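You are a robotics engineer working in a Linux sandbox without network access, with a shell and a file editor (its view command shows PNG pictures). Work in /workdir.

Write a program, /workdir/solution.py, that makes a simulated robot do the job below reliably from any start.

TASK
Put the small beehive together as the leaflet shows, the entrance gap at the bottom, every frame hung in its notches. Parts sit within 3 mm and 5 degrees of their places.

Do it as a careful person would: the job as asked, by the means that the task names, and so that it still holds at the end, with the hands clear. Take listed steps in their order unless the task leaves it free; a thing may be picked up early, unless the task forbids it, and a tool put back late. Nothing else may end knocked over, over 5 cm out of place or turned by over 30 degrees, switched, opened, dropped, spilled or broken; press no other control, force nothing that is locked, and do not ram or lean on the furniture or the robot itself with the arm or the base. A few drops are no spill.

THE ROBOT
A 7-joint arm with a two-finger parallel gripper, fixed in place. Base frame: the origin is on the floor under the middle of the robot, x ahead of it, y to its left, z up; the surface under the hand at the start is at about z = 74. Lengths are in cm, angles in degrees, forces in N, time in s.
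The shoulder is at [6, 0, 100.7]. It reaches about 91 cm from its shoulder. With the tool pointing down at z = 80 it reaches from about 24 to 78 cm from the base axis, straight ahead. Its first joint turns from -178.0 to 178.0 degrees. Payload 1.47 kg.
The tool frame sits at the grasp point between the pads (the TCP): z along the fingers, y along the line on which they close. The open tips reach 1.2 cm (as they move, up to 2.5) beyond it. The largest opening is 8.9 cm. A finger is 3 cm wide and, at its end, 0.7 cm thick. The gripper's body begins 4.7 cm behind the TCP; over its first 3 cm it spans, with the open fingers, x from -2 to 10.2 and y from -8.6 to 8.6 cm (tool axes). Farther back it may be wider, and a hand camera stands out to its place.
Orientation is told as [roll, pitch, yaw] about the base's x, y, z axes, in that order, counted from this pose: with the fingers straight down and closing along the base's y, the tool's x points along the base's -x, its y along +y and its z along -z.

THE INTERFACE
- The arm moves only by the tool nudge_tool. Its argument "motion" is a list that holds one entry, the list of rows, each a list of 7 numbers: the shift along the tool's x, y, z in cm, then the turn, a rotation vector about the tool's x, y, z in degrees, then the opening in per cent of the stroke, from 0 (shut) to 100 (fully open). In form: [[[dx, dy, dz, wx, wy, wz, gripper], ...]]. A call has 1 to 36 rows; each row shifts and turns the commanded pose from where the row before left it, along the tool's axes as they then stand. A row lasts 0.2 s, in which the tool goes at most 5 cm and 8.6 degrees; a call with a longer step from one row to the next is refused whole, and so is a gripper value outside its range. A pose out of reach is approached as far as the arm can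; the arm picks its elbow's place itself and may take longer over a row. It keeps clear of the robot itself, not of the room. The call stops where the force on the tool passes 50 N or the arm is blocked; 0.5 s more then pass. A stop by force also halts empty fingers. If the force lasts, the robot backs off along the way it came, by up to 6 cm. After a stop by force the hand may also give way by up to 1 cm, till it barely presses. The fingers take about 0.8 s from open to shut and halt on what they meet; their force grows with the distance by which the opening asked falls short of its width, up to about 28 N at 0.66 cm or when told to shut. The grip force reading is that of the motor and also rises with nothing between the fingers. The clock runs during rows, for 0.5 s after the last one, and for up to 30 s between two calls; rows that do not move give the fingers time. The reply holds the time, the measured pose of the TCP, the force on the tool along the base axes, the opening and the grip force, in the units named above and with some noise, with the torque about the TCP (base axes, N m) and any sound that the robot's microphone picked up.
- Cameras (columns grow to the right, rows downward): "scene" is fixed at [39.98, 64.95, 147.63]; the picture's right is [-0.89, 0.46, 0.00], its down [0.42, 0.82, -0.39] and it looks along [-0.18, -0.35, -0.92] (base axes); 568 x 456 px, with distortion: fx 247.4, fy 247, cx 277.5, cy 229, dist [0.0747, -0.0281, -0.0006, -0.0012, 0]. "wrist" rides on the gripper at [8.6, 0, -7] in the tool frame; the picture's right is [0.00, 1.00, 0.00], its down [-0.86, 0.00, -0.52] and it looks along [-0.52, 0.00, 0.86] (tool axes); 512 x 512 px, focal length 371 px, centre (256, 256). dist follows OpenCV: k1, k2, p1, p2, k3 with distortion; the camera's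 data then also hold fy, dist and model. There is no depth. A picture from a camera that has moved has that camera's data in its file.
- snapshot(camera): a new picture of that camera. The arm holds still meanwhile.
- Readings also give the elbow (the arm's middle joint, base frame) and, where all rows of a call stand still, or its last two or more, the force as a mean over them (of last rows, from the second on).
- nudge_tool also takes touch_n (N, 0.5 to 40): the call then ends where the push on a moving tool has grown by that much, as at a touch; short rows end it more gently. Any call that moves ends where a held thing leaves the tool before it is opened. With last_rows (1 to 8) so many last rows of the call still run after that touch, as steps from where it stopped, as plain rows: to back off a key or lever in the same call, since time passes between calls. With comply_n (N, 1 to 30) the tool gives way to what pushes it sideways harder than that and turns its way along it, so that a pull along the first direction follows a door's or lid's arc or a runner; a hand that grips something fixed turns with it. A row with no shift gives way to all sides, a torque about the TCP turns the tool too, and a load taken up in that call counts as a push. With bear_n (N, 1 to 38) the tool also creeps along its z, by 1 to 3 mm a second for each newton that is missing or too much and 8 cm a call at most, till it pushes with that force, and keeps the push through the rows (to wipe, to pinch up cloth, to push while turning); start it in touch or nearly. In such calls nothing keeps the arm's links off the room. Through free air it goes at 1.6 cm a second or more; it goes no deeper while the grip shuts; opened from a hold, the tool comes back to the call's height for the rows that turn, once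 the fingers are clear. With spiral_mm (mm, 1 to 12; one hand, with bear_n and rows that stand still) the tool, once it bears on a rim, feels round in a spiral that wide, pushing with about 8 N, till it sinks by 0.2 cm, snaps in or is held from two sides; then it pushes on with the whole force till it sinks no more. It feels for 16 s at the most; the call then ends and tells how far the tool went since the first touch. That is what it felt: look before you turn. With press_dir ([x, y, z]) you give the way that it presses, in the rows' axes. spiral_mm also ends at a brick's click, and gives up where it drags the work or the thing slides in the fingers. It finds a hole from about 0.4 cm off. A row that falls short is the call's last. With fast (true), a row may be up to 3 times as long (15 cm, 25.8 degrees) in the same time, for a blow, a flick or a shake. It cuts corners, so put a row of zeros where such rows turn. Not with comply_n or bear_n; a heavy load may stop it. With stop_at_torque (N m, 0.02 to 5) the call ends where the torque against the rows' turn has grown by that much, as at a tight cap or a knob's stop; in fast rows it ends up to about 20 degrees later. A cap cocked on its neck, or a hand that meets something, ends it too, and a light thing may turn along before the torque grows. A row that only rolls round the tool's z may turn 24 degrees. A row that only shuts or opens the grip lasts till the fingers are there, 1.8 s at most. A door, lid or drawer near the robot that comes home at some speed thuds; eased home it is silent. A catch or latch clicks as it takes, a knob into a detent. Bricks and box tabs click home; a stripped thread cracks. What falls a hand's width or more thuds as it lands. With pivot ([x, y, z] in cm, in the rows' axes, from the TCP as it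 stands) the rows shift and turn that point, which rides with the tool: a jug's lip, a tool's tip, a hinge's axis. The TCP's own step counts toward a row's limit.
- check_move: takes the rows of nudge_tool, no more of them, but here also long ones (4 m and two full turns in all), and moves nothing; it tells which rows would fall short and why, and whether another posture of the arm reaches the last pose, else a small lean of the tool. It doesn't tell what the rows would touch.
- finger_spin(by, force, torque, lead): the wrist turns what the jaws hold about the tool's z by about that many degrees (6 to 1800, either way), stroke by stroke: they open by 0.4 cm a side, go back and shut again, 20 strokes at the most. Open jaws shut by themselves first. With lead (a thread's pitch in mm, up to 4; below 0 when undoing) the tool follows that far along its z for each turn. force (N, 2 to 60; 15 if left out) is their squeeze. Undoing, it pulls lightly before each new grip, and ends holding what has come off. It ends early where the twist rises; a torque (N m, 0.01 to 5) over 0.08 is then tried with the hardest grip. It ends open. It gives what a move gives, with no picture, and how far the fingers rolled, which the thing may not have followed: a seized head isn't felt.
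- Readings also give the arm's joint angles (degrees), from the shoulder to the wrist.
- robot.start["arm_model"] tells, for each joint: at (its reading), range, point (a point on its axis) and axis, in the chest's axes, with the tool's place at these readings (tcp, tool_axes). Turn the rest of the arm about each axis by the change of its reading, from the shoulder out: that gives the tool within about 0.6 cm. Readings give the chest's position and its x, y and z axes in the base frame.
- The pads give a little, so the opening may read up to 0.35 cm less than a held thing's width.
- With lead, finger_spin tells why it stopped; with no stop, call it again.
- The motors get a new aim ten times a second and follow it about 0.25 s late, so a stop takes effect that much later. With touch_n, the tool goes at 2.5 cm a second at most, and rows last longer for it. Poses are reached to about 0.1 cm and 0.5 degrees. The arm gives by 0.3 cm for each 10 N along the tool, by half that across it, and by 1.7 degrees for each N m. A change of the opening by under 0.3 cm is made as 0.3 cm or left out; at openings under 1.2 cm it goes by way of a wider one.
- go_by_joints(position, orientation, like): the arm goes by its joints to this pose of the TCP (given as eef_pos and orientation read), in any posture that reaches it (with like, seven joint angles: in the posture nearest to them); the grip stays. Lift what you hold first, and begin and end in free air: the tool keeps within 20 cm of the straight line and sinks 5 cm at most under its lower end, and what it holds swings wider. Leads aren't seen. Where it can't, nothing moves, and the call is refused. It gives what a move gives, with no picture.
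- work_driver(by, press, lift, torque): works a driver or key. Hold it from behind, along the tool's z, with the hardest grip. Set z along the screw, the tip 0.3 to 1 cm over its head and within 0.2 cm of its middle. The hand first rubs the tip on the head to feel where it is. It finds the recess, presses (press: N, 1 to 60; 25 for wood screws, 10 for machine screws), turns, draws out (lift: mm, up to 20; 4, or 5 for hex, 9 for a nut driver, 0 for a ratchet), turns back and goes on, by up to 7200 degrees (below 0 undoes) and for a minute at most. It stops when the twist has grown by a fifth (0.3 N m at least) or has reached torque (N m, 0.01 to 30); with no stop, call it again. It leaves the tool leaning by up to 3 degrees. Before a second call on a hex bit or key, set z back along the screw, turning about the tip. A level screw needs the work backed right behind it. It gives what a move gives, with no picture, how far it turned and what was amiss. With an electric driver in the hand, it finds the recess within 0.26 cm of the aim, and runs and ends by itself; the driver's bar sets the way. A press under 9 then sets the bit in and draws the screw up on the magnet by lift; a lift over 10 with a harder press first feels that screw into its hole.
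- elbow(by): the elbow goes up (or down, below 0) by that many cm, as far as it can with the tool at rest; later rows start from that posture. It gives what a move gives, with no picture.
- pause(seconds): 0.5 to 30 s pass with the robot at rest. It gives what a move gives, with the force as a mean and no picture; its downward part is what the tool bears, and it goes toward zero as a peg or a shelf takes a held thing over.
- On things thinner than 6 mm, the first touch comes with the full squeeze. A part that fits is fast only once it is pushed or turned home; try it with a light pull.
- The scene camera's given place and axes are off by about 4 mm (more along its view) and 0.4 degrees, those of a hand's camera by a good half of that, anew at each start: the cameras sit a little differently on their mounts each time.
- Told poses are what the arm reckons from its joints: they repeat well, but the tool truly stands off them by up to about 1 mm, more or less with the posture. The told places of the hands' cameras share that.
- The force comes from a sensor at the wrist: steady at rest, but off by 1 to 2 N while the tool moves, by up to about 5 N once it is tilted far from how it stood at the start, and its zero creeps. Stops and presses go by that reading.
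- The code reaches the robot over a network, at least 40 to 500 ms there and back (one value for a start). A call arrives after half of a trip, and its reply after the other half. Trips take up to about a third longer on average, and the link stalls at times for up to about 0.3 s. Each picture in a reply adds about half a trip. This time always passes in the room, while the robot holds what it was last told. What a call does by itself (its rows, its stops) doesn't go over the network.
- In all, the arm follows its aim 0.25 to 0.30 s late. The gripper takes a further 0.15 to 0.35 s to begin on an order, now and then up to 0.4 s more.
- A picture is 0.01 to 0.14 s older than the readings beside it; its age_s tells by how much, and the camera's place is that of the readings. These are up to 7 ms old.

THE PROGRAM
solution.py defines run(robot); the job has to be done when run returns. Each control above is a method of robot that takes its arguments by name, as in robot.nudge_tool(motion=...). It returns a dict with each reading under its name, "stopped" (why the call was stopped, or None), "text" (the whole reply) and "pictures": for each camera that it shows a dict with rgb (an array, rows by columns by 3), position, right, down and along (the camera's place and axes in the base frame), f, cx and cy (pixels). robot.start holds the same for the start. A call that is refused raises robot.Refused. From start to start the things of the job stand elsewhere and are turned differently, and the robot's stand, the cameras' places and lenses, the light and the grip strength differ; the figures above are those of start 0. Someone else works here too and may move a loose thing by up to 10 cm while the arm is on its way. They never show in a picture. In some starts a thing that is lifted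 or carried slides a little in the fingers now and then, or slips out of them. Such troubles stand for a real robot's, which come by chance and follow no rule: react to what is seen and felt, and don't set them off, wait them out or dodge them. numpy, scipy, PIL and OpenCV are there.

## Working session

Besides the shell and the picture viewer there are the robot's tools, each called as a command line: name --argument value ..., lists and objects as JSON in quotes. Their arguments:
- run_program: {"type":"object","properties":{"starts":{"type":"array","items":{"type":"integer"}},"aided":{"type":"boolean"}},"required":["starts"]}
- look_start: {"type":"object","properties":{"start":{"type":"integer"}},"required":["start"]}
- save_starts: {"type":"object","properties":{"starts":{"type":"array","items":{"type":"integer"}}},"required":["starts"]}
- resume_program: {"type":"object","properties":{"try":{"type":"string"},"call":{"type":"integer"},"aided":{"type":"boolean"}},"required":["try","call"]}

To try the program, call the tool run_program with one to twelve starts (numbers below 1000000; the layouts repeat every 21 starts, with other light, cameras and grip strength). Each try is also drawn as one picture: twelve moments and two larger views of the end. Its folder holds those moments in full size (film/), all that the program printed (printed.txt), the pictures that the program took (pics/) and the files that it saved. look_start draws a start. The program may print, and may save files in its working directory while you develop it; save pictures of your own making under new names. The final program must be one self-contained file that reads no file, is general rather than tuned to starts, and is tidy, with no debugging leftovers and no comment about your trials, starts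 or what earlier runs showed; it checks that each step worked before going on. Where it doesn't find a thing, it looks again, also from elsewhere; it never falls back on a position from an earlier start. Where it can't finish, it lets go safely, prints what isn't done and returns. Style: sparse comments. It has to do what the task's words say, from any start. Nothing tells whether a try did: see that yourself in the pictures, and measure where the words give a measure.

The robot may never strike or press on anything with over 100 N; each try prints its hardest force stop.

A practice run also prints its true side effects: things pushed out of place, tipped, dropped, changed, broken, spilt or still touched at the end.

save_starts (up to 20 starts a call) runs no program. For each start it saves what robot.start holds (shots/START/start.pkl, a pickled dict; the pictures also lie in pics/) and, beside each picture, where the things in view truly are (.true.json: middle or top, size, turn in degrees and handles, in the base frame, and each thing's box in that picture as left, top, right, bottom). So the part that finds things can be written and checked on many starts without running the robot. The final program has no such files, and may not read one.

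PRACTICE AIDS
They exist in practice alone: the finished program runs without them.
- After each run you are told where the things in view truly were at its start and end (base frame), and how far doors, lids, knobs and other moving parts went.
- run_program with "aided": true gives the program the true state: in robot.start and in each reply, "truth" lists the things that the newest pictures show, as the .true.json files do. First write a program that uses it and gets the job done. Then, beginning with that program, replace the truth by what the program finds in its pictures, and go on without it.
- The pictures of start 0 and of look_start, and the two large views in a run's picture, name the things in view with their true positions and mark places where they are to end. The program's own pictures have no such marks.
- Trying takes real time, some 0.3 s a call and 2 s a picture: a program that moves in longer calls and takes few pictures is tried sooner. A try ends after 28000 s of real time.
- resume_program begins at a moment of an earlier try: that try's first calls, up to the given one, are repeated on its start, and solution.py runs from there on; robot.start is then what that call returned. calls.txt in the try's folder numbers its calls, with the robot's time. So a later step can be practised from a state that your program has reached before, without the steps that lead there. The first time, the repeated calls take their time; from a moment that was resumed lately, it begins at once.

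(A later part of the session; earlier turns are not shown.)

```bash
cd /workdir && cat src/10_geom.py src/20_shapes.py src/30_fit.py
```

```text
"""Assembles the small beehive. Lengths are in cm, angles in degrees, poses are 4x4 matrices."""
import collections
import contextlib
import functools
import itertools
import operator
from dataclasses import dataclass

import cv2
import numpy as np
from scipy.spatial.transform import Rotation

TABLE = 74.0
UP = np.array([0.0, 0.0, 1.0])
first = operator.itemgetter(0)


# ---------------------------------------------------------------- poses

def pose(p=(0, 0, 0), rot=None):
    T = np.eye(4)
    T[:3, 3] = p
    if rot is not None:
        T[:3, :3] = rot
    return T


def turn(vector):
    return Rotation.from_rotvec(vector, degrees=True).as_matrix()


def turn_onto(a, b):
    return Rotation.align_vectors(b, a)[0].as_matrix()


def flat(x=0.0, y=0.0, z=0.0, yaw=0.0):
    return pose((x, y, z), turn(UP * yaw))


def levelled(T, z):
    return flat(*T[:2, 3], z, yaw_of(T))


def inv(T):
    return pose(-T[:3, :3].T @ T[:3, 3], T[:3, :3].T)


def apply(T, points):
    return np.asarray(points, float) @ T[:3, :3].T + T[:3, 3]


def step_of(twist):
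    return pose(twist[:3], turn(twist[3:]))


def poses_of(points, rotations):
    poses = np.tile(np.eye(4), (len(points), 1, 1))
    poses[:, :3, 3], poses[:, :3, :3] = points, rotations
    return poses


def twist_of(T):
    return np.r_[T[:3, 3], Rotation.from_matrix(T[:3, :3]).as_rotvec(degrees=True)]


def yaw_of(T):
    return np.degrees(np.arctan2(-T[0, 1], T[1, 1]))


def tilt_of(T):
    return np.degrees(np.arccos(np.clip(T[2, 2], -1, 1)))


def wrap(angle, period=360.0):
    return (angle + period / 2) % period - period / 2


def norm(v):
    return np.linalg.norm(v, axis=-1)

# ---------------------------------------------------------------- the things, as unions of painted solids

NONE, WOOD, GREEN, RED, BLUE, YELLOW, WHITE, MESH, OTHER, HAND = range(10)


class Shape:
    """Boxes are (x0, x1, y0, y1, z0, z1, paint), discs round the z axis (radius, z0, z1, paint)."""

    def __init__(self, boxes=(), discs=(), spacing=0.3, least=0):
        table = np.array([*boxes, *((-r, r, -r, r, *rest) for r, *rest in discs)], float)
        self.lo, self.hi, self.paint = table[:, 0:6:2], table[:, 1:6:2], table[:, 6].astype(int)
        self.round = np.arange(len(table)) >= len(boxes)
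        self.low, self.high = self.lo.min(0), self.hi.max(0)
        self.middle, self.corners = (self.low + self.high) / 2, np.array(list(itertools.product(*zip(self.low, self.high))))
        keys = {}
        self.face = np.array([[keys.setdefault((k, round(row[k], 2), row[6]), len(keys)) for k in range(6)]
                              for row in table])
        edges = [(np.zeros((0, 3)),) * 2]
        for k in np.flatnonzero(~self.round & (self.paint < MESH)):
            edges += self._straight(k, spacing, least)
        for r, bottom, top, _ in discs:
            angles = np.linspace(0, 2 * np.pi, int(12 * r / spacing), endpoint=False)
            out = np.column_stack([np.cos(angles), np.sin(angles), 0 * angles])
            edges += [(r * out + z * UP, np.cross(UP, out)) for z in (bottom, top)]
        self.points, self.tangents = (np.vstack(part) for part in zip(*edges))

    def paint_at(self, points):
        inside = ((points[:, None] > self.lo) & (points[:, None] < self.hi)).all(2)
        inside &= ~self.round | (norm(points[:, None, :2]) < self.hi[:, 0])
        return np.where(inside.any(1), self.paint[inside.argmax(1)], NONE)

    def _straight(self, index, spacing, least):
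        lo, hi, paint, eye = self.lo[index], self.hi[index], self.paint[index], np.eye(3)
        for k, s, t in itertools.product(range(3), (-1, 1), (-1, 1)):
            a, b = s * eye[(k + 1) % 3], t * eye[(k + 2) % 3]
            count = max(int((hi[k] - lo[k] - 0.1) / spacing), least * (k < 2))
            along = (np.arange(count) - (count - 1) / 2) * min(spacing, (hi[k] - lo[k]) / (count + 1))
            p = (lo + hi) / 2 + (a + b) * (hi - lo) / 2 + along[:, None] * eye[k]
            left, right, corner = (self.paint_at(p + 0.02 * d) for d in (a - b, b - a, a + b))
            convex = (left == NONE) & (right == NONE)
            seam = ((left == NONE) & (right > paint)) | ((right == NONE) & (left > paint))
            keep = (convex | seam) & (corner == NONE)
            yield p[keep], np.tile(eye[k], (keep.sum(), 1))


def mirrored(x0, x1, y0, y1, z0, z1, paint):
    xs, ys = {(x0, x1), (-x1, -x0)}, {(y0, y1), (-y1, -y0)}
    return [(*x, *y, z0, z1, paint) for x in sorted(xs) for y in sorted(ys)]


def ring(x, y, wall_x, wall_y, z0, z1, paint):
    return (mirrored(x - wall_x, x, -y, y, z0, z1, paint)
            + mirrored(wall_x - x, x - wall_x, y - wall_y, y, z0, z1, paint))


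def hive_floor():
    boxes = [(-9.2, 9.2, -10.5, 7.5, 0, 1.2, WOOD), (-8, 8, 6.3, 7.5, 1.2, 4, GREEN)]
    boxes += mirrored(8, 9.2, -7.5, 7.5, 1.2, 4, GREEN)
    for x in ((-8, -7.2), (7.2, 8)):
        boxes += [(*x, -7.5, -7.1, 1.2, 4, GREEN), (*x, -5.67, -5.2, 1.2, 4, GREEN)]
    return Shape(boxes)


def hive_box(skirt, top, paint):
    boxes = ring(9.2, 7.5, 1.2, 0.7, skirt, top, paint)
    boxes += ring(9.85, 8.15, 0.47, 0.47, 0, skirt, paint) + ring(9.85, 8.15, 0.65, 0.65, skirt, skirt + 1.2, paint)
    boxes += mirrored(-8, 8, 6.1, 6.8, skirt, top - 0.93, WOOD)
    for x0, x1 in ((0.9, 2.1), (3.9, 5.1), (6.9, 8)):
        boxes += mirrored(x0, x1, 6.1, 6.8, top - 0.93, top - 0.1, WOOD)
    return Shape(boxes)


def comb_frame(top):
    return Shape([(-0.8, 0.8, -6.75, 6.75, top - 0.7, top, WOOD), (-0.5, 0.5, -5.1, 5.1, 0, 0.6, WOOD),
                  (-0.3, 0.3, -5.1, 5.1, 0.6, top - 0.7, OTHER)]
                 + mirrored(-0.5, 0.5, 5.1, 5.7, 0, top - 0.7, WOOD), least=12)


SHAPES = {
    'floor': hive_floor(),
    'entrance block': Shape([(-7.9, 7.9, -0.6, 0.6, 0.8, 2.7, RED)] + mirrored(1.8, 7.9, -0.6, 0.6, 0, 0.8, RED),
                            least=10),
    'brood box': hive_box(1.2, 11.2, BLUE),
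    'honey box': hive_box(2.0, 8.5, YELLOW),
    'deep frame': comb_frame(9.2),
    'shallow frame': comb_frame(5.7),
    'excluder': Shape(ring(9.2, 7.5, 1.2, 1.2, 0, 1.1, WOOD) + [(-8, 8, -6.3, 6.3, 0, 0.3, MESH)]),
    'crown board': Shape(ring(9.2, 7.5, 1.2, 1.2, 0, 1.1, WOOD) + [(-8, 8, -6.3, 6.3, 0, 0.4, WOOD)],
                         [(1.2, 0, 0.41, OTHER)]),
    'bung': Shape(discs=[(1.65, 0.4, 1.87, WOOD), (1.1, 0, 0.4, WOOD)], spacing=0.2),
    'roof': Shape(ring(9.85, 8.15, 0.47, 0.47, 0, 3.9, GREEN)
                  + [(-9.85, 9.85, -8.15, 8.15, 3.9, 4.2, WHITE), (-4.5, 4.5, -0.8, 0.8, 4.2, 6.0, GREEN)]),
    'leaflet': Shape([(-21, 21, 0, 30, -0.3, 0, WHITE)], spacing=0.6),
    'rack': Shape([(-2.7, 2.7, -5.2, 5.2, 0, 2.4, OTHER)]),
}


def tip_reach(width):
    return np.sqrt(5.5 ** 2 - (width / 2 - 0.9) ** 2) - 3.0


def finger_boxes(width):
    """The fingers with their links, in the tool frame, at this opening."""
    half, tip = width / 2, tip_reach(width)
    steps = ((1.65, 0.7, 0, 0.72), (1.65, 1.35, 0.72, 3.5), (1.9, 2.1, 3.5, 4.6), (1.9, 3.4, 4.6, 7.3))
    return [box for x, thick, near, far in steps
            for box in mirrored(-x, x, half, half + thick, tip - far, tip - near, HAND)]


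# ---------------------------------------------------------------- fitting shapes to the edges in pictures

GAMMA = 2.2
RESTING = (5, 5, 0.01, 0.01, 0.01, 20)


class View:
    """One picture of the hand camera, with the tool's pose and opening at the time."""

    def __init__(self, picture, tool, width, mount):
        self.rgb = picture['rgb'].astype(np.float32)
        self.light = self.rgb ** GAMMA
        self.f, self.centre = picture['f'], np.array([picture['cx'], picture['cy']]) - 0.5
        axes = Rotation.from_matrix(np.column_stack([picture[k] for k in ('right', 'down', 'along')]))
        self.camera = pose(picture['position'], axes.as_matrix()) @ mount
        self.tool, self.fingers = tool, Shape(finger_boxes(width))
        self.soft, self.level = cv2.GaussianBlur(self.rgb, (0, 0), 1), np.median(self.rgb.max(2))
        coarse = np.dstack(np.meshgrid(*(np.arange(0.0, n + 8, 8) for n in self.rgb.shape[1::-1])))
        hit = cast(self.camera, self.rays(coarse).reshape(-1, 3), [(self.fingers, tool)])[2]
        self.clear = (hit == NONE).reshape(coarse.shape[:2]).astype(np.float32)

    def pixels(self, in_camera):
        return self.centre + self.f * in_camera[..., :2] / np.maximum(in_camera[..., 2:], 0.1)

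    def rays(self, pixels):
        return np.concatenate([(pixels - self.centre) / self.f, np.ones(pixels.shape[:-1] + (1,))], -1)

    def inside(self, pixels, margin=3):
        return ((pixels > margin) & (pixels < np.array(self.rgb.shape[1::-1]) - 1 - margin)).all(-1)


def sample(image, pixels, mode=cv2.INTER_LINEAR):
    pixels = pixels.astype(np.float32)
    return cv2.remap(image, pixels[..., 0], pixels[..., 1], mode, borderMode=cv2.BORDER_REPLICATE)


def cast(camera, rays, bodies):
    """Depth, face number and paint of what each ray meets first; bodies are (shape, pose) pairs."""
    depth = np.full(len(rays), np.inf)
    face, paint = np.full(len(rays), -1), np.full(len(rays), NONE)
    for number, (shape, T) in enumerate(bodies):
        local = inv(T) @ camera
        eye, d = local[:3, 3], rays @ local[:3, :3].T
        d[np.abs(d) < 1e-9] = 1e-9
        a, b = (shape.low - eye) / d, (shape.high - eye) / d
        which = np.flatnonzero(np.maximum(np.minimum(a, b).max(1), 0) < np.maximum(a, b).min(1))
        d = d[which]
        a, b = (shape.lo - eye) / d[:, None], (shape.hi - eye) / d[:, None]
        entry, leave = np.minimum(a, b), np.maximum(a, b)
        for k in np.flatnonzero(shape.round):
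            square = (d[:, :2] ** 2).sum(1)
            nearest = -(d[:, :2] @ eye[:2]) / square
            half = np.sqrt(np.maximum(nearest ** 2 - (eye[:2] @ eye[:2] - shape.hi[k, 0] ** 2) / square, 0))
            entry[:, k, :2], leave[:, k, :2] = (nearest - half)[:, None], (nearest + half)[:, None]
        near = entry.max(2)
        near[(near >= leave.min(2)) | (near < 0)] = np.inf
        rows, solid = np.arange(len(d)), near.argmin(1)
        axis = entry[rows, solid].argmax(1)
        first = near[rows, solid] < depth[which]
        depth[which[first]] = near[rows, solid][first]
        face[which[first]] = (1000 * number + shape.face[solid, 2 * axis + (d[rows, axis] < 0)])[first]
        paint[which[first]] = shape.paint[solid][first]
    return depth, face, paint


def outline(view, shape, T, points):
    """These edge points in the camera's frame and as pixels, the edges' normals and their foreshortening."""
    local = inv(view.camera) @ T
    p = apply(local, shape.points[points])
    pixels = view.pixels(p)
    t = view.pixels(p + 0.01 * shape.tangents[points] @ local[:3, :3].T) - pixels
    length = np.maximum(norm(t), 1e-9)
    return p, pixels, t[:, ::-1] * [-1, 1] / length[:, None], length * p[:, 2] / (0.01 * view.f)


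def clean_edges(view, shape, T, others):
    """The edge points with a plain face on both sides, and how surely each shows: less so within one paint."""
    p, pixels, normal, stretch = outline(view, shape, T, slice(None))
    points = np.flatnonzero(view.inside(pixels, 6) & (p[:, 2] > 2) & (stretch > 0.3))
    bodies = [(shape, T), (view.fingers, view.tool), *others]
    points = points[cast(view.camera, view.rays(pixels[points]), bodies)[0] > p[points, 2] - 0.1]
    probes = pixels[points] + np.array([-3.5, -0.7, 0.7, 3.5])[:, None, None] * normal[points]
    _, face, paint = (a.reshape(4, -1) for a in cast(view.camera, view.rays(probes).reshape(-1, 3), bodies))
    good = (face[0] == face[1]) & (face[2] == face[3]) & (face[1] != face[2]) & (paint != HAND).all(0)
    return points[good], np.where(paint[1] == paint[2], 0.35, 1.0)[good]


def find_edges(view, pixels, normal, reach):
    """For each point, how far along its normal the picture's edge lies, and how much to trust that."""
    offsets = np.arange(-reach - 3, reach + 3.1, 0.5)
    across = pixels[:, None] + offsets[:, None] * normal[:, None]
    sideways = (normal[:, ::-1] * [-1, 1])[:, None]
    light = sum(sample(view.light, across + k * sideways, cv2.INTER_CUBIC) for k in (-2, -1, 0, 1, 2)) / 5
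    shade = np.maximum(light, 0) ** (1 / GAMMA)
    step, contrast = (np.pad(norm(profile[:, 4:] - profile[:, :-4]), ((0, 0), (2, 2))) for profile in (light, shade))
    contrast /= shade.mean(2) + 40
    peak = np.zeros(step.shape, bool)
    peak[:, 6:-6] = ((step >= np.roll(step, 1, 1)) & (step > np.roll(step, -1, 1)))[:, 6:-6]
    merit = peak * contrast / (contrast + 0.15) * np.exp(-0.5 * (offsets / reach) ** 2)
    rows, best = np.arange(len(step)), np.clip(merit.argmax(1), 1, len(offsets) - 2)
    a, b, c = (step[rows, best + k] for k in (-1, 0, 1))
    found = offsets[best] + 0.25 * np.clip((a - c) / np.minimum(a - 2 * b + c, -1e-6), -1, 1)
    return found, peak[rows, best] * np.clip((contrast[rows, best] - 0.04) / 0.2, 0, 1)


def jacobians(view, T, body_points, p, normal):
    """Change of the offsets along the normals with a twist of the body, and with one of the camera."""
    g = np.column_stack([normal, -(normal * p[:, :2]).sum(1) / p[:, 2]]) * (view.f / p[:, 2:])
    h = g @ (inv(view.camera) @ T)[:3, :3]
    return np.hstack([h, np.radians(np.cross(body_points, h))]), -np.hstack([g, np.radians(np.cross(p, g))])


def oriented_edges(image, floor):
    """Edge directions as doubled-angle vectors, whose length saturates above the floor."""
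    gx, gy = (cv2.Sobel(image, cv2.CV_32F, *order).reshape(*image.shape[:2], -1) for order in ((1, 0), (0, 1)))
    xx, yy, xy = (gx * gx).sum(2), (gy * gy).sum(2), (gx * gy).sum(2)
    return np.dstack([xx - yy, 2 * xy]) / (xx + yy + floor ** 2)[..., None]


def ramp(value, start, end):
    return np.clip((value - start) / (end - start), 0, 1)


def likeness(view, pixels):
    """How much the picture looks like each paint at these pixels, by paint."""
    hue, vivid, value = np.moveaxis(cv2.cvtColor(sample(view.soft, pixels), cv2.COLOR_RGB2HSV), -1, 0)
    warm = ramp(hue, 80, 65)
    wood = ramp(hue, 27, 35) * warm * np.maximum(ramp(vivid, 0.15, 0.3), ramp(value, 235, 250))
    return {WOOD: wood, MESH: 1 - wood,
            YELLOW: wood * ramp(hue, 34, 42),
            GREEN: ramp(hue, 60, 85) * ramp(hue, 190, 175) * ramp(vivid, 0.05, 0.15),
            BLUE: ramp(hue, 180, 195) * ramp(hue, 250, 235) * ramp(vivid, 0.15, 0.3),
            RED: ramp(np.abs(wrap(hue - 2)), 16, 10) * ramp(vivid, 0.25, 0.4),
            WHITE: ramp(vivid, 0.3, 0.2) * ramp(value / view.level, 0.4, 0.7)}


def colour_match(views, shape, T, others):
    """The share of the shape's visible faces that has the right colour."""
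    corners = apply(T, shape.corners)
    scores = [np.zeros(0)]
    for view in views:
        box = np.clip(view.pixels(apply(inv(view.camera), corners)), 0, view.centre * 2)
        pixels = np.stack(np.meshgrid(*np.linspace(box.min(0), box.max(0), 24).T), -1).reshape(1, -1, 2)
        _, face, paint = cast(view.camera, view.rays(pixels[0]), [(shape, T), (view.fingers, view.tool), *others])
        scores += [like[0, (face // 1000 == 0) & (paint == key)] for key, like in likeness(view, pixels).items()]
    scores = np.concatenate(scores)
    return scores.sum() / (len(scores) + 1)


def match_edges(view, shape, T, edges, reach, pivot=np.eye(4)):
    """Offsets, weights and Jacobians of these edge points; from near by, a pixel counts for less."""
    p, pixels, normal, _ = outline(view, shape, T, edges)
    offsets, weights = find_edges(view, pixels, normal, reach)
    of_body, of_camera = jacobians(view, T @ pivot, apply(inv(pivot), shape.points[edges]), p, normal)
    scale = 1 / np.hypot(1, 13 / p[:, 2:])
    return offsets * scale[:, 0], weights, of_body * scale, of_camera * scale


def robust_step(J, offsets, weights, spread, drift, reach):
    """The step that best explains the offsets, given a prior of that spread from which we stand off by drift."""
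    step, prior = np.zeros(J.shape[1]), np.asarray(spread, float) ** -2.0
    for scale in np.geomspace(reach / 2, 0.5, 8):
        w = weights / (1 + ((offsets - J @ step) / scale) ** 2) ** 2
        information = J.T @ (J * w[:, None]) + np.diag(prior)
        step = np.linalg.solve(information, J.T @ (w * offsets) - prior * drift)
    return step


@dataclass
class Fit:
    T: np.ndarray
    support: float = 0.0
    weakest: float = 0.0
    count: int = 0

    @property
    def merit(self):
        return self.support + self.weakest

    @property
    def sound(self):
        return self.support > 0.72 and self.weakest > 0.55

    @property
    def plausible(self):
        return self.support > 0.4 and self.weakest > 0.25


def fit(views, shape, start, others, spread, pivot=np.eye(4)):
    """Moves the shape onto the pictures' edges; support is the share of its edges that they then show.

    The spread tells how far it may lie off the start, along and about the axes of pivot.
    """
    T = start
    for number, reach in enumerate((6, 4, 2.5, 2.5)):
        if number in (0, 3):
            visible = [(view, *clean_edges(view, shape, T, others)) for view in views]
            visible = [entry for entry in visible if len(entry[1]) > 5]
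        if not visible:
            return Fit(start)
        parts = [match_edges(view, shape, T, edges, reach, pivot) for view, edges, _ in visible]
        offsets, weights, J, _ = (np.concatenate(part) for part in zip(*parts))
        step = robust_step(J, offsets, weights, spread, twist_of(inv(start @ pivot) @ T @ pivot), reach)
        T = T @ pivot @ step_of(step) @ inv(pivot)
    sure = np.concatenate([sure for *_, sure in visible])
    shown = sure * weights * (np.abs(offsets - J @ step) < 1.0)
    ways = np.concatenate([np.abs(shape.tangents[edges]).argmax(1) for _, edges, _ in visible])
    weakest = min((shown[ways == way].sum() + 1) / (sure[ways == way].sum() + 1) for way in (0, 1))
    return Fit(T, shown.sum() / sure.sum(), weakest, len(offsets))


def edge_field(view, blur, mask=1.0):
    image = cv2.GaussianBlur(view.rgb, (0, 0), 1.5)
    return cv2.GaussianBlur(oriented_edges(image, 0.25 * (image.mean(2) + 40)) * mask, (0, 0), blur)


def edge_scores(view, field, points, tangents, poses):
    """For each pose of these edge points, how well they lie on the edges of the field."""
    scores = []
    for chunk in np.array_split(poses, len(poses) // 4000 + 1):
        local = (inv(view.camera) @ chunk).astype(np.float32)
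        p, t = (np.float32(part) @ local[:, :3, :3].transpose(0, 2, 1) for part in (points, tangents))
        p += local[:, None, :3, 3]
        pixels = view.pixels(p)
        x, y = (t[..., k] * p[..., 2] - p[..., k] * t[..., 2] for k in (0, 1))
        found = sample(field, pixels)
        agreement = (found[..., 0] * (y * y - x * x) - found[..., 1] * 2 * x * y) / (x * x + y * y + 1)
        scores.append((np.maximum(agreement, 0) * view.inside(pixels)).sum(1))
    return np.concatenate(scores)


def sweep(view, shape, T, others, moves):
    """Of these moves of the shape (in the base frame), the pose that lies best on the picture's edges."""
    edges, _ = clean_edges(view, shape, T, others)
    if len(edges) < 10:
        return T
    edges = edges[::len(edges) // 250 + 1]
    return moves[edge_scores(view, edge_field(view, 1.5), shape.points[edges], shape.tangents[edges], moves @ T).argmax()] @ T


def mount_error(views, bodies):
    """How the camera sits off its told place, from things that stand still in all the views."""
    poses, error = [T for _, T in bodies], np.eye(4)
    told = [view.camera for view in views]
    visible = [(view, k, clean_edges(view, *bodies[k], bodies[:k] + bodies[k + 1:])[0][::2])
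               for view in views for k in range(len(bodies))]
    for reach in (6, 4, 3, 2.5):
        parts = []
        for view, k, edges in visible:
            if len(edges) > 5:
                offsets, weights, of_body, of_camera = match_edges(view, bodies[k][0], poses[k], edges, reach)
                J = np.zeros((len(edges), 6 + 6 * len(bodies)))
                J[:, :6], J[:, 6 + 6 * k:12 + 6 * k] = of_camera, of_body
                parts.append((J, offsets, weights))
        drift = np.concatenate([twist_of(error)] + [twist_of(inv(a) @ b) for (_, a), b in zip(bodies, poses)])
        step = robust_step(*map(np.concatenate, zip(*parts)), (0.3,) * 6 + RESTING * len(bodies), drift, reach)
        error = error @ step_of(step[:6])
        poses = [T @ step_of(twist) for T, twist in zip(poses, step[6:].reshape(-1, 6))]
        for view, camera in zip(views, told):
            view.camera = camera @ error
    return error, poses
```

```bash
cd /workdir && cat src/40_find.py src/45_stray.py
```

```text
# ---------------------------------------------------------------- finding things

CELL = 0.4


@dataclass(eq=False)
class Thing:
    kind: str
    T: np.ndarray
    placed: object = None

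    @property
    def shape(self):
        return SHAPES[self.kind]


def bodies(things):
    return [(thing.shape, thing.T) for thing in things]


def plane_map(views, grid, z, paint):
    """What the views agree on in the level plane at z: likeness to the paint, and edges."""
    total, count = np.zeros(grid.shape[:2] + (3,), np.float32), np.full(grid.shape[:2], 0.3, np.float32)
    points = np.dstack([grid, np.full(grid.shape[:2], z)])
    for view in views:
        p = apply(inv(view.camera), points)
        pixels = view.pixels(p)
        seen = view.inside(pixels) & (p[..., 2] > 5)
        if not seen.any():
            continue
        box = np.s_[tuple(slice(k.min(), k.max() + 1) for k in np.nonzero(seen))]
        pixels = pixels[box]
        seen = seen[box] & (sample(view.clear, pixels / 8) > 0.99)
        image = sample(view.soft, pixels)
        edges = oriented_edges(image, 0.6 * (image.mean(2) + 40))
        total[box] += seen[..., None] * np.dstack([likeness(view, pixels)[paint], edges])
        count[box] += seen
    return total / count[..., None]


def from_above(places, bodies):
    """Height and paint of what lies on top at these places."""
    rays = np.column_stack([places * [1, -1], np.full(len(places), 1e4)]) / 1e4
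    depth, _, paint = cast(pose(1e4 * UP, turn([180, 0, 0])), rays, bodies)
    return 1e4 - depth, paint


@functools.cache
def templates(kind, tilt, height, paint):
    """The shape's faces at that height as seen from above, for every few degrees of yaw."""
    shape, rest = SHAPES[kind], pose(rot=turn(tilt))
    size = int(norm(np.maximum(-shape.low, shape.high)[:2] if kind != 'leaflet' else [21]) / CELL) + 4
    axis = np.arange(-3 * size - 1, 3 * size + 2) * CELL / 3
    places = np.dstack(np.meshgrid(axis, axis)).reshape(-1, 2)
    z, paints = (layer.reshape(len(axis), -1) for layer in from_above(places, [(shape, rest)]))
    face = (np.abs(z - height) < (0.6 if kind == 'leaflet' else 0.2)) & (paints != NONE)
    own = (np.abs(z - height) < 1) & (paints == paint)
    round_it = cv2.dilate(own.astype(np.uint8), np.ones((13, 13))).astype(bool) & (paints != paint)
    layers = np.dstack([own / own.sum() - round_it / round_it.sum(), face]).astype(np.float32)
    result = []
    for yaw in range(0, {'bung': 1, 'floor': 360, 'leaflet': 360}.get(kind, 180), 4):
        spun = cv2.warpAffine(layers, cv2.getRotationMatrix2D((3 * size + 1,) * 2, -yaw, 1), layers.shape[:2])
        small = cv2.resize(spun, (2 * size + 1,) * 2, interpolation=cv2.INTER_AREA)
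        edges = oriented_edges(small[..., 1].copy(), 2.0)
        result.append((yaw, np.dstack([9 * small[..., 0], edges / norm(edges).sum()]).astype(np.float32)))
    return size, result


def candidates(views, area, kind, tilt, lift, height, paint, most):
    """Likely poses of such a thing in the area, resting tilted so with its origin lift over the table."""
    size, turned = templates(kind, tilt, height, paint)
    axes = (np.arange(low - size * CELL, high + size * CELL, CELL) for low, high in zip(*area))
    grid = np.dstack(np.meshgrid(*axes))
    features = plane_map(views, grid, TABLE + lift + height, paint)
    scores = np.array([cv2.matchTemplate(features, template, cv2.TM_CCORR) for _, template in turned])
    best = scores.max(0)
    peaks = np.argwhere(best == cv2.dilate(best, np.ones((7, 7))))
    peaks = sorted(peaks, key=lambda k: -best[tuple(k)])[:most]
    return [(best[i, j], flat(*grid[i + size, j + size], TABLE + lift, turned[scores[:, i, j].argmax()][0])
             @ pose(rot=turn(tilt))) for i, j in peaks]


LEVEL = (0, 0, 0)
# How each kind may rest: tilt, lift, and the height and paint of its most telling faces.
RESTS = {
    'leaflet': [((60, 0, 0), 0.5, 0.6, WHITE)],
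    'brood box': [(LEVEL, 0, 11.2, BLUE)],
    'honey box': [(LEVEL, 0, 8.5, YELLOW)],
    'floor': [(LEVEL, 0, 4.0, GREEN)],
    'roof': [(LEVEL, 0, 4.2, WHITE)],
    'deep frame': [(LEVEL, 0.6, 9.2, WOOD), (LEVEL, 0, 9.2, WOOD)],
    'shallow frame': [(LEVEL, 0.6, 5.7, WOOD), (LEVEL, 0, 5.7, WOOD)],
    'crown board': [(LEVEL, 0, 1.1, WOOD)],
    'excluder': [(LEVEL, 0, 1.1, WOOD)],
    'entrance block': [(LEVEL, 0, 2.7, RED)],
    'bung': [(LEVEL, 0, 1.9, WOOD)],
}


def footprint(thing):
    corners = apply(thing.T, thing.shape.corners)
    return cv2.convexHull(corners[:, :2].astype(np.float32))


def overlap(a, b):
    first, second = footprint(a), footprint(b)
    return cv2.intersectConvexConvex(first, second)[0] / min(cv2.contourArea(first), cv2.contourArea(second))


def detect(views, area, kinds, known, rests=RESTS, least=0.35):
    """Finds as many things of these kinds (a list, with repeats) as it can, apart from the known ones."""
    rated, solid = [], [thing for thing in known if thing.kind != 'rack']
    for kind in dict.fromkeys(kinds):
        for rest in rests[kind]:
            for score, T in candidates(views, area, kind, *rest, kinds.count(kind) + (7 if 'frame' in kind else 2)):
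                if score < 0.55 or any(overlap(Thing(kind, T), other) > 0.2 for other in solid):
                    continue
                found = fit(views, SHAPES[kind], T, bodies(solid), RESTING)
                colour = colour_match(views, SHAPES[kind], found.T, bodies(solid))
                if found.support > least and colour > 0.45:
                    rated.append((score ** 2 * found.support * colour, Thing(kind, found.T)))
    wanted, things = list(kinds), []
    for merit, thing in sorted(rated, key=first, reverse=True):
        if thing.kind in wanted and merit > 0.2 and all(overlap(thing, other) < 0.2 for other in things):
            wanted.remove(thing.kind)
            things.append(thing)
            LOG('detect', thing.kind, round(merit, 2), thing.T[:3, 3].round(2), round(yaw_of(thing.T), 1))
    return things


# ---------------------------------------------------------------- finding a thing that lies anyhow

def stray_mask(view, shape, known):
    """Where the picture has a paint of this shape near by, and no edge of the known things."""
    size = view.rgb.shape[1::-1]
    pixels = np.dstack(np.meshgrid(*(np.arange(0.5, n, 2) for n in size)))
    like = likeness(view, pixels)
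    painted = np.max([like[paint] for paint in set(shape.paint) if paint < MESH], 0)
    hit = cast(view.camera, view.rays(pixels).reshape(-1, 3), [(view.fingers, view.tool), *known])
    face, paint = (a.reshape(painted.shape).astype(np.float32) for a in hit[1:])
    plain = cv2.morphologyEx(face, cv2.MORPH_GRADIENT, np.ones((3, 3))) == 0
    return cv2.resize(cv2.dilate(painted, np.ones((4, 4))) * plain * (paint != HAND), size)[..., None]


def pooled(scores):
    """The sum over the views, in which the two best count less: any two agree by chance."""
    scores = np.sort(scores, 0)
    return scores[:-2].sum(0) + 0.3 * scores[-2:].sum(0)


def stray_scores(views, masks, blur, points, tangents, poses):
    return pooled([edge_scores(view, edge_field(view, blur, mask), points, tangents, poses)
                   for view, mask in zip(views, masks)])


def segments(view, mask):
    """The rays to the ends of the picture's straight edges within the mask."""
    finder, lab = cv2.createLineSegmentDetector(), cv2.cvtColor(view.rgb.astype(np.uint8), cv2.COLOR_RGB2LAB)
    layers = (lab[..., 0], *(cv2.convertScaleAbs(lab[..., k], alpha=3, beta=-256) for k in (1, 2)))
    found = [lines.reshape(-1, 2, 2) for layer in layers if (lines := finder.detect(layer)[0]) is not None]
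    ends = np.vstack([np.zeros((1, 2, 2)), *found])
    length = norm(ends[:, 1] - ends[:, 0]) * sample(mask, np.linspace(ends[:, 0], ends[:, 1], 12)).mean(0)
    order = np.argsort(-length)[:50]
    return view.rays(ends[order[length[order] > 15]]) @ view.camera[:3, :3].T


def stray_lines(views, masks, area):
    """The middles and directions of the most telling straight edges in space."""
    seen = [(view.camera[:3, 3], segments(view, mask)) for view, mask in zip(views, masks)]
    ends = [np.zeros((0, 2, 3))]
    for (eye, rays), (other_eye, other_rays) in itertools.combinations(seen, 2):
        normals = np.cross(other_rays[:, 0], other_rays[:, 1])
        depth = normals @ (other_eye - eye) / (rays @ normals.T + 1e-12)
        ends.append((eye + depth[..., None] * rays[:, :, None]).transpose(0, 2, 1, 3).reshape(-1, 2, 3))
    ends = np.vstack(ends)
    middle, along = ends.mean(1), ends[:, 1] - ends[:, 0]
    keep = ((ends > np.r_[area[0], TABLE + 0.2]) & (ends < np.r_[area[1], TABLE + 36])).all((1, 2))
    keep &= (norm(along) > 2) & (norm(along) < 21)
    middle, along, lines = middle[keep], along[keep], []
    if keep.any():
        points, stretched = np.linspace(-UP / 2, UP / 2, 12), poses_of(middle, along[..., None] * UP)
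        scores = stray_scores(views, masks, 1, points, 0 * points + UP, stretched)
        for k in np.argsort(-scores * np.sqrt(norm(along)))[:400]:
            way = along[k] / norm(along[k])
            if all(norm(np.cross(middle[k] - p, d)) > 0.4 or abs(way @ d) < 0.98 for p, d in lines):
                lines.append((middle[k], way))
    return lines[:14]


def poses_on_lines(shape, lines):
    """Poses that put a stretch of one of the shape's edges onto one of the lines."""
    picks = np.random.default_rng(0).permutation(np.flatnonzero(shape.points[:, 0] >= 0))[:110]
    local = np.array([np.roll(np.eye(3), -np.abs(t).argmax(), 1).T for t in shape.tangents[picks]])
    spins = Rotation.from_euler('yx', list(itertools.product((0, 180), range(0, 360, 8))), True).as_matrix()
    poses = [np.zeros((0, 4, 4))]
    for middle, way in lines:
        rotations = (turn_onto((1, 0, 0), way) @ spins)[:, None] @ local
        offsets = np.einsum('ijkl,jl->ijk', rotations, shape.points[picks])
        poses.append(poses_of(middle - offsets.reshape(-1, 3), rotations.reshape(-1, 3, 3)))
    return np.vstack(poses)


def poses_on_tops(shape, views, masks, area, known):
    """Poses of a small round thing on the table or on the known things, where the views show something."""
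    places = np.dstack(np.meshgrid(*(np.arange(low, high, 0.5) for low, high in zip(*area)))).reshape(-1, 2)
    places = np.column_stack([places, np.maximum(from_above(places, known)[0], TABLE)])
    scores = []
    for view, mask in zip(views, masks):
        pixels = view.pixels(apply(inv(view.camera), places + 1.2 * UP))
        busy = cv2.GaussianBlur(norm(edge_field(view, 1, mask)), (0, 0), 10)
        scores.append(busy[tuple(np.clip(pixels, 0, 2 * view.centre).astype(int).T[::-1])] * view.inside(pixels))
    places = places[np.argsort(-pooled(scores))[:2500]]
    rests = [resting(shape, UP), resting(shape, -UP)]
    rests += [flat(yaw=yaw) @ resting(shape, (0, 1, 0)) for yaw in range(0, 360, 20)]
    return np.vstack([poses_of(places, np.eye(3)) @ rest for rest in rests])


def resting(shape, up):
    """The shape's pose when it rests over the origin with that direction of its own pointing up."""
    rot = turn_onto(up, UP)
    return pose(-np.r_[(rot @ shape.middle)[:2], (shape.points @ rot[2]).min()], rot)


def distinct(poses, shape, gap, most):
    corners = poses[:, :3, :3] @ shape.corners.T + poses[:, :3, 3:]
    kept, left = [], np.arange(len(poses))
    while len(left) and len(kept) < most:
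        kept.append(left[0])
        left = left[np.abs(corners[left] - corners[left[0]]).max((1, 2)) > gap]
    return poses[kept]


def squared(T, shape):
    """The pose turned about the shape's middle till its most nearly upright axis is upright."""
    axis, middle = T[:3, np.abs(T[2, :3]).argmax()], pose(apply(T, shape.middle))
    return middle @ pose(rot=turn_onto(axis * np.sign(axis[2]), UP)) @ inv(middle) @ T


def polish(views, kind, starts, known):
    """The pose near one of the starts that the views bear out best, or None."""
    shape, others, solid = SHAPES[kind], bodies(known), [thing for thing in known if thing.kind != 'rack']
    centre, rolls = pose(shape.middle), 12 * np.eye(3)[(shape.high - shape.low).argmax()]
    hops = [pose(rot=turn(by)) for by in ((180, 0, 0), (0, 180, 0), rolls, -rolls)]
    hops += [pose(shift) for shift in (*(0.35 * np.eye(3)), *(-0.35 * np.eye(3)))]

    def rate(start, level=False):
        start = squared(start, shape) if level else start
        spread = (1, 1, 1, 0.01, 0.01, 8) if level else (1, 1, 1, 8, 8, 8)
        found = fit(views, shape, start, others, spread, centre @ pose(rot=start[:3, :3].T))
        colour = colour_match(views, shape, found.T, others)
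        sunk = distance(apply(found.T, shape.points[::3]), solid)
        merit = found.support ** 2 * found.merit * colour * found.count ** 0.3 * ramp(sunk, -1.2, -0.2)
        LOG('   polish', kind, level, '%.2f %.2f/%.2f n %d col %.2f sunk %.2f' % (merit, found.support, found.weakest, found.count, colour, sunk), apply(found.T, shape.middle).round(1), found.T[2, :3].round(2))
        return merit * (1.08 if level else 1) * (found.plausible and found.count > 60 and colour > 0.5), found

    rated = [rate(start, level) for start in starts for level in (False, True)]
    for _ in range(2):
        T = max(rated, key=first)[1].T
        rated += [rate(T, True), *(rate(T @ centre @ hop @ inv(centre)) for hop in hops)]
    merit, found = max(rated, key=first)
    LOG('polished', kind, round(merit, 2), '%.2f/%.2f' % (found.support, found.weakest), apply(found.T, shape.middle).round(2), found.T[2, :3].round(3))
    return found.T if merit > 2 else None


def find_stray(views, area, kind, known):
    """The pose of such a thing, however it lies within the area, or None."""
    shape, rng = SHAPES[kind], np.random.default_rng(0)
    masks = [stray_mask(view, shape, bodies(known)) for view in views]
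    if kind == 'bung':
        poses = poses_on_tops(shape, views, masks, area, bodies(known))
    else:
        poses = poses_on_lines(shape, stray_lines(views, masks, area))
    poses = poses[(poses[:, 2, :3] @ shape.corners.T).min(1) + poses[:, 2, 3] > TABLE - 1.2]
    if not len(poses):
        return None
    centre, size = pose(shape.middle), norm(shape.high - shape.middle)
    for blur, count, most in ((4, 50, 300), (3, 100, 100), (2, 150, 40), (1.5, 200, 8)):
        picks = rng.permutation(len(shape.points))[:count]
        scores = stray_scores(views, masks, blur, shape.points[picks], shape.tangents[picks], poses)
        best = distinct(poses[np.argsort(-scores)[:5000]], shape, 0.25 * size ** 0.5, most)
        twists = rng.normal(size=(len(best) * 60, 6)) * 0.04 * blur
        jitter = poses_of(twists[:, :3], turn(np.degrees(twists[:, 3:] / size)))
        poses = np.vstack([best, np.repeat(best, 60, 0) @ centre @ jitter @ inv(centre)])
    return polish(views, kind, best, known)
```

```bash
cd /workdir && cat src/50_arm.py src/60_plan.py
```

```text
# ---------------------------------------------------------------- the arm

DOWN = np.diag([-1.0, 1.0, -1.0])
SHOULDER = np.array([6.0, 0.0, 100.7])
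UPPER_ARM, FOREARM, WRIST_OFFSET, HAND_LENGTH = 29.77, 35.12, 7.6, 24.7
STROKE = 8.89


def azimuth(p):
    return np.degrees(np.arctan2(p[1] - SHOULDER[1], p[0] - SHOULDER[0]))


def radius(p):
    return norm(p[:2] - SHOULDER[:2])


def from_polar(q):
    """The tool's pose for (azimuth, radius, z, spin, tilt, tilt); spin is its yaw counted from the azimuth."""
    p = np.r_[SHOULDER[:2], q[2]] + turn(UP * q[0])[:, 0] * q[1]
    return pose(p, turn(UP * (q[0] + q[3])) @ turn([q[4], q[5], 0]) @ DOWN)


def to_polar(T):
    p, rot = T[:3, 3], T[:3, :3] @ DOWN
    axis = np.cross(UP, rot[:, 2])
    tilt = axis / max(norm(axis), 1e-9) * tilt_of(rot)
    level = turn(-tilt) @ rot
    return np.r_[azimuth(p), radius(p), p[2], (yaw_of(level) - azimuth(p)) % 360, (tilt @ level)[:2]]


def pointing(target, distance, spin, outward=0.0):
    """The tool pointing at the target from that far, its fingers leaning away from the shoulder."""
    rot = turn(UP * azimuth(target)) @ turn([0, -outward, 0]) @ turn(UP * spin) @ DOWN
    return pose(target - distance * rot[:, 2], rot)


def lifted(T, by):
    return pose(UP * by) @ T


def wrist_centre(T):
    axis = T[:3, 2]
    flange = T[:3, 3] - HAND_LENGTH * axis - SHOULDER
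    across = flange - axis * (flange @ axis)
    return flange - WRIST_OFFSET * across / norm(across)


def spare_reach(T):
    distance = norm(wrist_centre(T))
    return min(UPPER_ARM + FOREARM - 0.6 - distance, distance - 20, radius(T[:3, 3]) - 18)


def spare_spin(T):
    sideways = np.degrees(np.arcsin(T[:3, 2] @ turn(UP * azimuth(T[:3, 3]))[:, 1]))
    return 160 - abs(to_polar(T)[3] - 180) - 1.5 * abs(sideways)


def corner_angle(a, b, opposite):
    return np.degrees(np.arccos(np.clip((a * a + b * b - opposite ** 2) / (2 * a * b), -1, 1)))


def plain_posture(T):
    """Roughly the joint angles for this pose with the elbow straight up."""
    w, q = wrist_centre(T), to_polar(T)
    second = np.degrees(np.arctan2(norm(w[:2]), w[2])) - corner_angle(UPPER_ARM, norm(w), FOREARM) - 10.2
    fourth = 202.9 - corner_angle(UPPER_ARM, FOREARM, norm(w))
    outward = np.degrees(np.arcsin(T[:3, 2] @ turn(UP * q[0])[:, 0]))
    return [float(a) for a in (azimuth(w + SHOULDER), second, 0, fourth, 0, 180 - second - fourth - outward, 180 - q[3])]


def split(start, end, step, angle):
    """Poses on the straight way from start to end, at most so far apart."""
    shift, vector = end[:3, 3] - start[:3, 3], twist_of(inv(start) @ end)[3:]
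    count = int(max(norm(shift) / step, norm(vector) / angle)) + 1
    return [pose(start[:3, 3] + shift * t, start[:3, :3] @ turn(vector * t)) for t in np.arange(1, count + 1) / count]


def arc(start, end):
    """Poses on the way round the shoulder between two polar poses, a row apart."""
    change = np.abs(end - start)
    length = norm([np.radians(change[0]) * max(start[1], end[1]), change[1], change[2]])
    angle = norm([abs(end[0] + end[3] - start[0] - start[3]), change[4], change[5]])
    count = int(max(length / 4.5, angle / 7.5)) + 1
    return [from_polar(q) for q in np.linspace(start, end, count + 1)[1:]]


class Trouble(Exception):
    pass


class Arm:
    """Keeps the commanded pose (aim) beside the measured one (tool)."""

    def __init__(self, robot):
        self.robot = robot
        self.read(robot.start)
        self.aim, self.opening, self.mount = self.tool, STROKE, np.eye(4)

    def read(self, reply):
        self.tool = pose(reply['eef_pos'], Rotation.from_euler('xyz', reply['orientation'], True).as_matrix() @ DOWN)
        self.width, self.joints, self.stopped = reply['width'], reply['joint angles'], reply['stopped']
        self.force, self.torque = np.array(reply['ft_force']), np.array(reply['torque'])

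    def send(self, steps, **options):
        rows = [[*map(float, step), 100 * self.opening / STROKE] for step in steps]
        try:
            self.read(self.robot.nudge_tool(motion=[rows], **options))
        except self.robot.Refused as refusal:
            raise Trouble(f'a move was refused ({refusal})') from refusal

    def follow(self, poses, **options):
        """Goes through the poses, one a row; False if it stopped on the way."""
        poses = split(self.aim, poses[0], 4.9, 8.4) + poses[1:]
        while poses:
            path, poses = [self.aim] + poses[:36], poses[36:]
            self.send([twist_of(inv(a) @ b) for a, b in zip(path, path[1:])], **options)
            self.aim = path[-1]
            if self.stopped:
                way = [T for a, b in zip(path, path[1:]) for T in split(a, b, 0.05, 0.5)]
                self.aim = min(way, key=lambda T: norm(T[:3, 3] - self.tool[:3, 3]))
            miss = twist_of(inv(self.aim) @ self.tool)
            if norm(miss[:3]) > 0.16 or norm(miss[3:]) > 0.8:
                self.aim = self.tool
            if self.stopped or norm(miss[:3]) > 1.5:
                return False
            poses = poses and split(self.aim, poses[0], 4.9, 8.4) + poses[1:]
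        return True

    def move(self, T, step=3.0, angle=6.0, **options):
        return self.follow(split(self.aim, T, step, angle), **options)

    def rise(self, by, **options):
        return self.move(lifted(self.aim, by), **options)

    def feel_round(self):
        """Bears down on a rim and feels for the way in."""
        self.send(np.zeros((2, 6)), bear_n=9, spiral_mm=4, press_dir=(-self.tool[2, :3]).tolist())
        self.aim = self.tool

    def straighten(self):
        """Brings a drifted elbow back up, with the tool at its place."""
        if abs(self.joints[2]) > 12:
            angles = Rotation.from_matrix(self.aim[:3, :3] @ DOWN).as_euler('xyz', True)
            try:
                self.read(self.robot.go_by_joints(position=self.aim[:3, 3].tolist(), orientation=angles.tolist(),
                                                  like=plain_posture(self.aim)))
            except self.robot.Refused:
                pass

    def fingers(self, opening):
        self.opening = opening
        self.follow([self.aim])

    def rest(self):
        self.read(self.robot.pause(seconds=0.5))

    def view(self):
        self.rest()
        return View(self.robot.snapshot(camera='wrist')['pictures']['wrist'], self.tool, self.width, self.mount)


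# ---------------------------------------------------------------- room for the hand, and grips

def skin(boxes, spacing):
    """Points all over the faces of these boxes."""
    points = []
    for box in boxes:
        axes = [np.linspace(a, b, int((b - a) / spacing) + 2) for a, b in zip(box[0:6:2], box[1:6:2])]
        grid = np.stack(np.meshgrid(*axes, indexing='ij'), -1)
        inner = np.zeros(grid.shape[:3], bool)
        inner[1:-1, 1:-1, 1:-1] = True
        points.append(grid[~inner])
    return np.vstack(points)


@functools.cache
def hand_points(opening):
    """Points on the finger ends, and on the rest of the hand."""
    wide = opening / 2 + 4.2
    body = [(-2, 2, -wide, wide, -7.7, -4.7), (-3.8, 3.8, -6, 6, -20, -7.7), (2, 10.4, -1.8, 1.8, -12, -5.5),
            (-7, -3.8, -2, 2, -16, -9), (-5, 5, -5, 5, -32, -20)]
    return skin(finger_boxes(opening)[:4], 0.5), skin(body + finger_boxes(opening)[4:], 1.5)


def distance(points, things, most=5.0, table=True):
    """The least distance from the points to the things, below 0 where they sink in."""
    least = most
    for thing in things:
        shape, p = thing.shape, apply(inv(thing.T), points)
        p = p[((p > shape.low - least) & (p < shape.high + least)).all(1), None]
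        if len(p):
            gap = np.maximum(shape.lo - p, p - shape.hi)
            least = min(least, (norm(np.maximum(gap, 0)) + np.minimum(gap.max(2), 0)).min())
    return min(least, points[:, 2].min() - TABLE) if table else least


def forearm_points(T):
    w = wrist_centre(T)
    ahead = turn(UP * azimuth(w + SHOULDER))
    elbow = UPPER_ARM * ahead @ turn([0, plain_posture(T)[1] + 10.2, 0]) @ UP
    return SHOULDER + np.linspace(w, elbow, 12)


def body_room(T, opening, things):
    return min(distance(apply(T, hand_points(opening)[1]), things), distance(forearm_points(T), things, 12) - 7)


@dataclass
class Bar:
    """A part of a thing to pinch: the middle of its top, its direction, and how the fingers may take it.

    With drop, they may let go that far over the thing's seat.
    """
    top: tuple
    yaw: float
    thickness: float
    depth: float
    gap: float
    shifts: tuple = (0,)
    leans: tuple = (0,)
    cost: float = 0.0
    drop: float = 0.25


def top_bar(top):
    return [Bar((0, 0, top), 90, 1.6, 1.35, 0.45, (0, 1.5, 3), (0, 10, 20), drop=1.0),
            Bar((0, 0, top), 90, 1.6, 0.5, 0.7, (0, 1.5, 3), (0, 10, 20), cost=8.0)]


def walls(top, long_side, thickness, depth, leans):
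    return ([Bar((0, y, top), 0, thickness, depth, 1.8, (0, 2.5, 5), leans) for y in (-long_side, long_side)]
            + [Bar((x, 0, top), 90, 1.2, depth, 1.8, (0, 2, 4), leans, cost=1.0) for x in (-8.6, 8.6)])


PARTING = 0.7
BARS = {
    'entrance block': [Bar((0, 0, 2.7), 0, 1.2, 2.0, 1.6, (0, 2, 4), (0, 15, 30))],
    'brood box': walls(11.2, 6.8, 1.4, 3.4, (0, 15)),
    'honey box': walls(8.5, 6.8, 1.4, 3.4, (0, 15)),
    'deep frame': top_bar(9.2),
    'shallow frame': top_bar(5.7),
    'excluder': walls(1.1, 6.9, 1.2, 0.78, (0,)),
    'crown board': walls(1.1, 6.9, 1.2, 0.68, (0,)),
    'bung': [Bar((0, 0, 2.0), yaw, 3.3, 1.3, 1.4, leans=(0, 15, 30, 40)) for yaw in range(0, 180, 30)],
    'roof': [Bar((0, 0, 6.0), 0, 1.6, 1.55, 1.8, (0, 1.5, 3), (0, 15, 30, 45))],
}


@dataclass
class Grip:
    """The tool's pose in the thing's frame, and the opening with which it comes."""
    bar: Bar
    tool: np.ndarray
    opening: float
    cost: float

    @property
    def firm(self):
        return tilt_of(self.tool @ pose(rot=DOWN)) < 25 and self.bar.cost < 5


def signed(values):
    return sorted({sign * value for value in values for sign in (-1, 1)})


@functools.cache
def grips(kind):
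    result = []
    for bar in BARS[kind]:
        for flip, shift, lean in itertools.product((0, 180), signed(bar.shifts), signed(bar.leans)):
            dip = min(1.3 * abs(np.sin(np.radians(lean))), max(bar.depth - 0.5, 0.4))
            tips = flat(*bar.top, bar.yaw + flip) @ pose((shift, 0, dip - bar.depth), turn([0, lean, 0]) @ DOWN)
            cost = bar.cost + 1.5 * abs(shift) + abs(lean) / 8
            result.append(Grip(bar, tips @ pose((0, 0, -tip_reach(bar.thickness))), bar.thickness + bar.gap, cost))
    return sorted(result, key=lambda grip: grip.cost)


@functools.cache
def thing_points(kind):
    shape = SHAPES[kind]
    return skin([np.column_stack([shape.low, shape.high]).ravel()], 1.5)


def awkwardness(T, opening, lift, things):
    """What it costs to have the tool at T and straight above it; infinite where that can't be done."""
    reach, spin = min(spare_reach(T), spare_reach(lifted(T, lift))), spare_spin(T)
    if reach < 0 or spin < 0:
        return np.inf
    tips, body = distance(apply(T, hand_points(opening)[0]), things), body_room(T, opening, things)
    if tips < 0.03 or body < 0.4:
        return np.inf
    return (2 * ramp(reach, 2.5, 0) + 2 * ramp(spin, 25, 0) + ramp(spin, 160, 0)
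            + ramp(tips, 0.4, 0) + 8 * ramp(body, 2.5, 0.4))


def choose_grip(thing, goals, lift, things, most=np.inf):
    """The cost of the best grip with the best of the goals (a dict), that grip and that goal's key."""
    others, best = [other for other in things if other is not thing], (most, None, None)
    for grip in grips(thing.kind):
        if grip.cost > best[0]:
            break
        at_start = grip.cost + awkwardness(thing.T @ grip.tool, grip.opening, lift, others)
        for key, goal in goals.items():
            if at_start < best[0]:
                parting = lifted(goal @ grip.tool, grip.bar.drop)
                cost = at_start + awkwardness(parting, grip.bar.thickness + PARTING, lift, others)
                best = min(best, (cost, grip, key), key=lambda option: option[0])
    return best


def choose_hook(thing, things):
    """The cost of the best way to drag the thing nearer by its handle, the shut fingers behind that, and the pull."""
    bar, others = BARS[thing.kind][0], [other for other in things if other is not thing]
    handle = max((thing.T @ flat(*bar.top, yaw) for yaw in (0, 180)), key=lambda T: radius(apply(T, (0, 1, 0))))
    near_end = min((-1, 1), key=lambda x: radius(apply(handle, (x, 0, 0))))
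    gaps = [distance(apply(thing.T, thing_points(thing.kind)) - length * handle[:3, 1], others, table=False)
            for length in range(12)]
    length = len(list(itertools.takewhile(lambda gap: gap > min(2, gaps[0] - 0.3), gaps))) - 1
    best = (np.inf, None, None)
    for shift, lean in itertools.product((1.5, 2.5, 3.2), (15, 30, 45, 55)):
        tool = pointing(handle[:3, 3], 0, 180, lean)
        tips = apply(inv(handle) @ tool, hand_points(0)[0])
        tips[:, 2] -= (sink := tips[:, 2].min() + bar.depth - 0.1)
        x, y, _ = min(tips[tips[:, 2] < 0.1], key=lambda point: point[1])
        tool[:3, 3] = apply(handle, (near_end * shift - x, bar.thickness / 2 + 0.7 - y, -sink))
        pull = -length * handle[:3, 1]
        cost = shift + lean / 15 + sum(awkwardness(T, 0, 3, others) for T in (tool, pose(pull) @ tool))
        if length > 1 and cost < best[0]:
            best = (cost, Grip(bar, inv(thing.T) @ tool, 0.0, cost), pull)
    return best


def free_spots(thing, table, things):
    """Poses for the thing within the table's outline and clear of the things, the nearest first."""
    points = thing_points(thing.kind)[::3]
    places = itertools.product(*(np.arange(low, high, 3.0) for low, high in zip(table.min(0), table.max(0))))
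    places = [place for place in places if cv2.pointPolygonTest(table, place, True) > 4]
    for place in sorted(places, key=lambda place: norm(place - thing.T[:2, 3])):
        for yaw in (0, 30, -30, 90):
            spot = Thing(thing.kind, flat(*place, TABLE, yaw_of(thing.T) + yaw))
            if (all(overlap(spot, other) == 0 for other in things)
                    and distance(apply(spot.T, points), things, table=False) > 2.5):
                yield spot


def fallen(thing, things):
    """Where the thing comes to rest if it falls straight down."""
    T = levelled(thing.T, max(thing.T[2, 3], TABLE))
    while distance(apply(lifted(T, -0.1), thing.shape.points), things) > -0.06:
        T = lifted(T, -0.1)
    return T


def within_reach(q, z):
    """The polar pose q at height z, drawn in as far as the arm needs."""
    q = np.r_[q[:2], z, q[3:]]
    while spare_reach(from_polar(q)) < 0.3 and q[1] > 40:
        q[1] -= 0.5
    return q


def route(start, end, room):
    """The lowest way up, round and down between two polar poses that leaves room, else the roomiest."""
    ends = [(from_polar(q)[:3, 3], room(from_polar(q))) for q in (start, end)]
    best = (-np.inf, None)
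    for z in np.arange(max(start[2], end[2]), 128, 3.0).tolist() or [max(start[2], end[2])]:
        stops = [start, within_reach(start, z), within_reach(end, z), end]
        legs = [arc(a, b) for a, b in zip(stops, stops[1:])]
        way = [T for leg in legs for T in leg]
        checked = [T for a, b in zip(way, way[1:]) for T in split(a, b, 2.5, 8)]
        slack = min(room(T) - min(4, *(gap - 0.3 + 0.3 * norm(T[:3, 3] - p) for p, gap in ends)) for T in checked)
        best = max(best, (slack, legs), key=lambda option: option[0])
        if slack >= 0:
            break
    return best[1]
```

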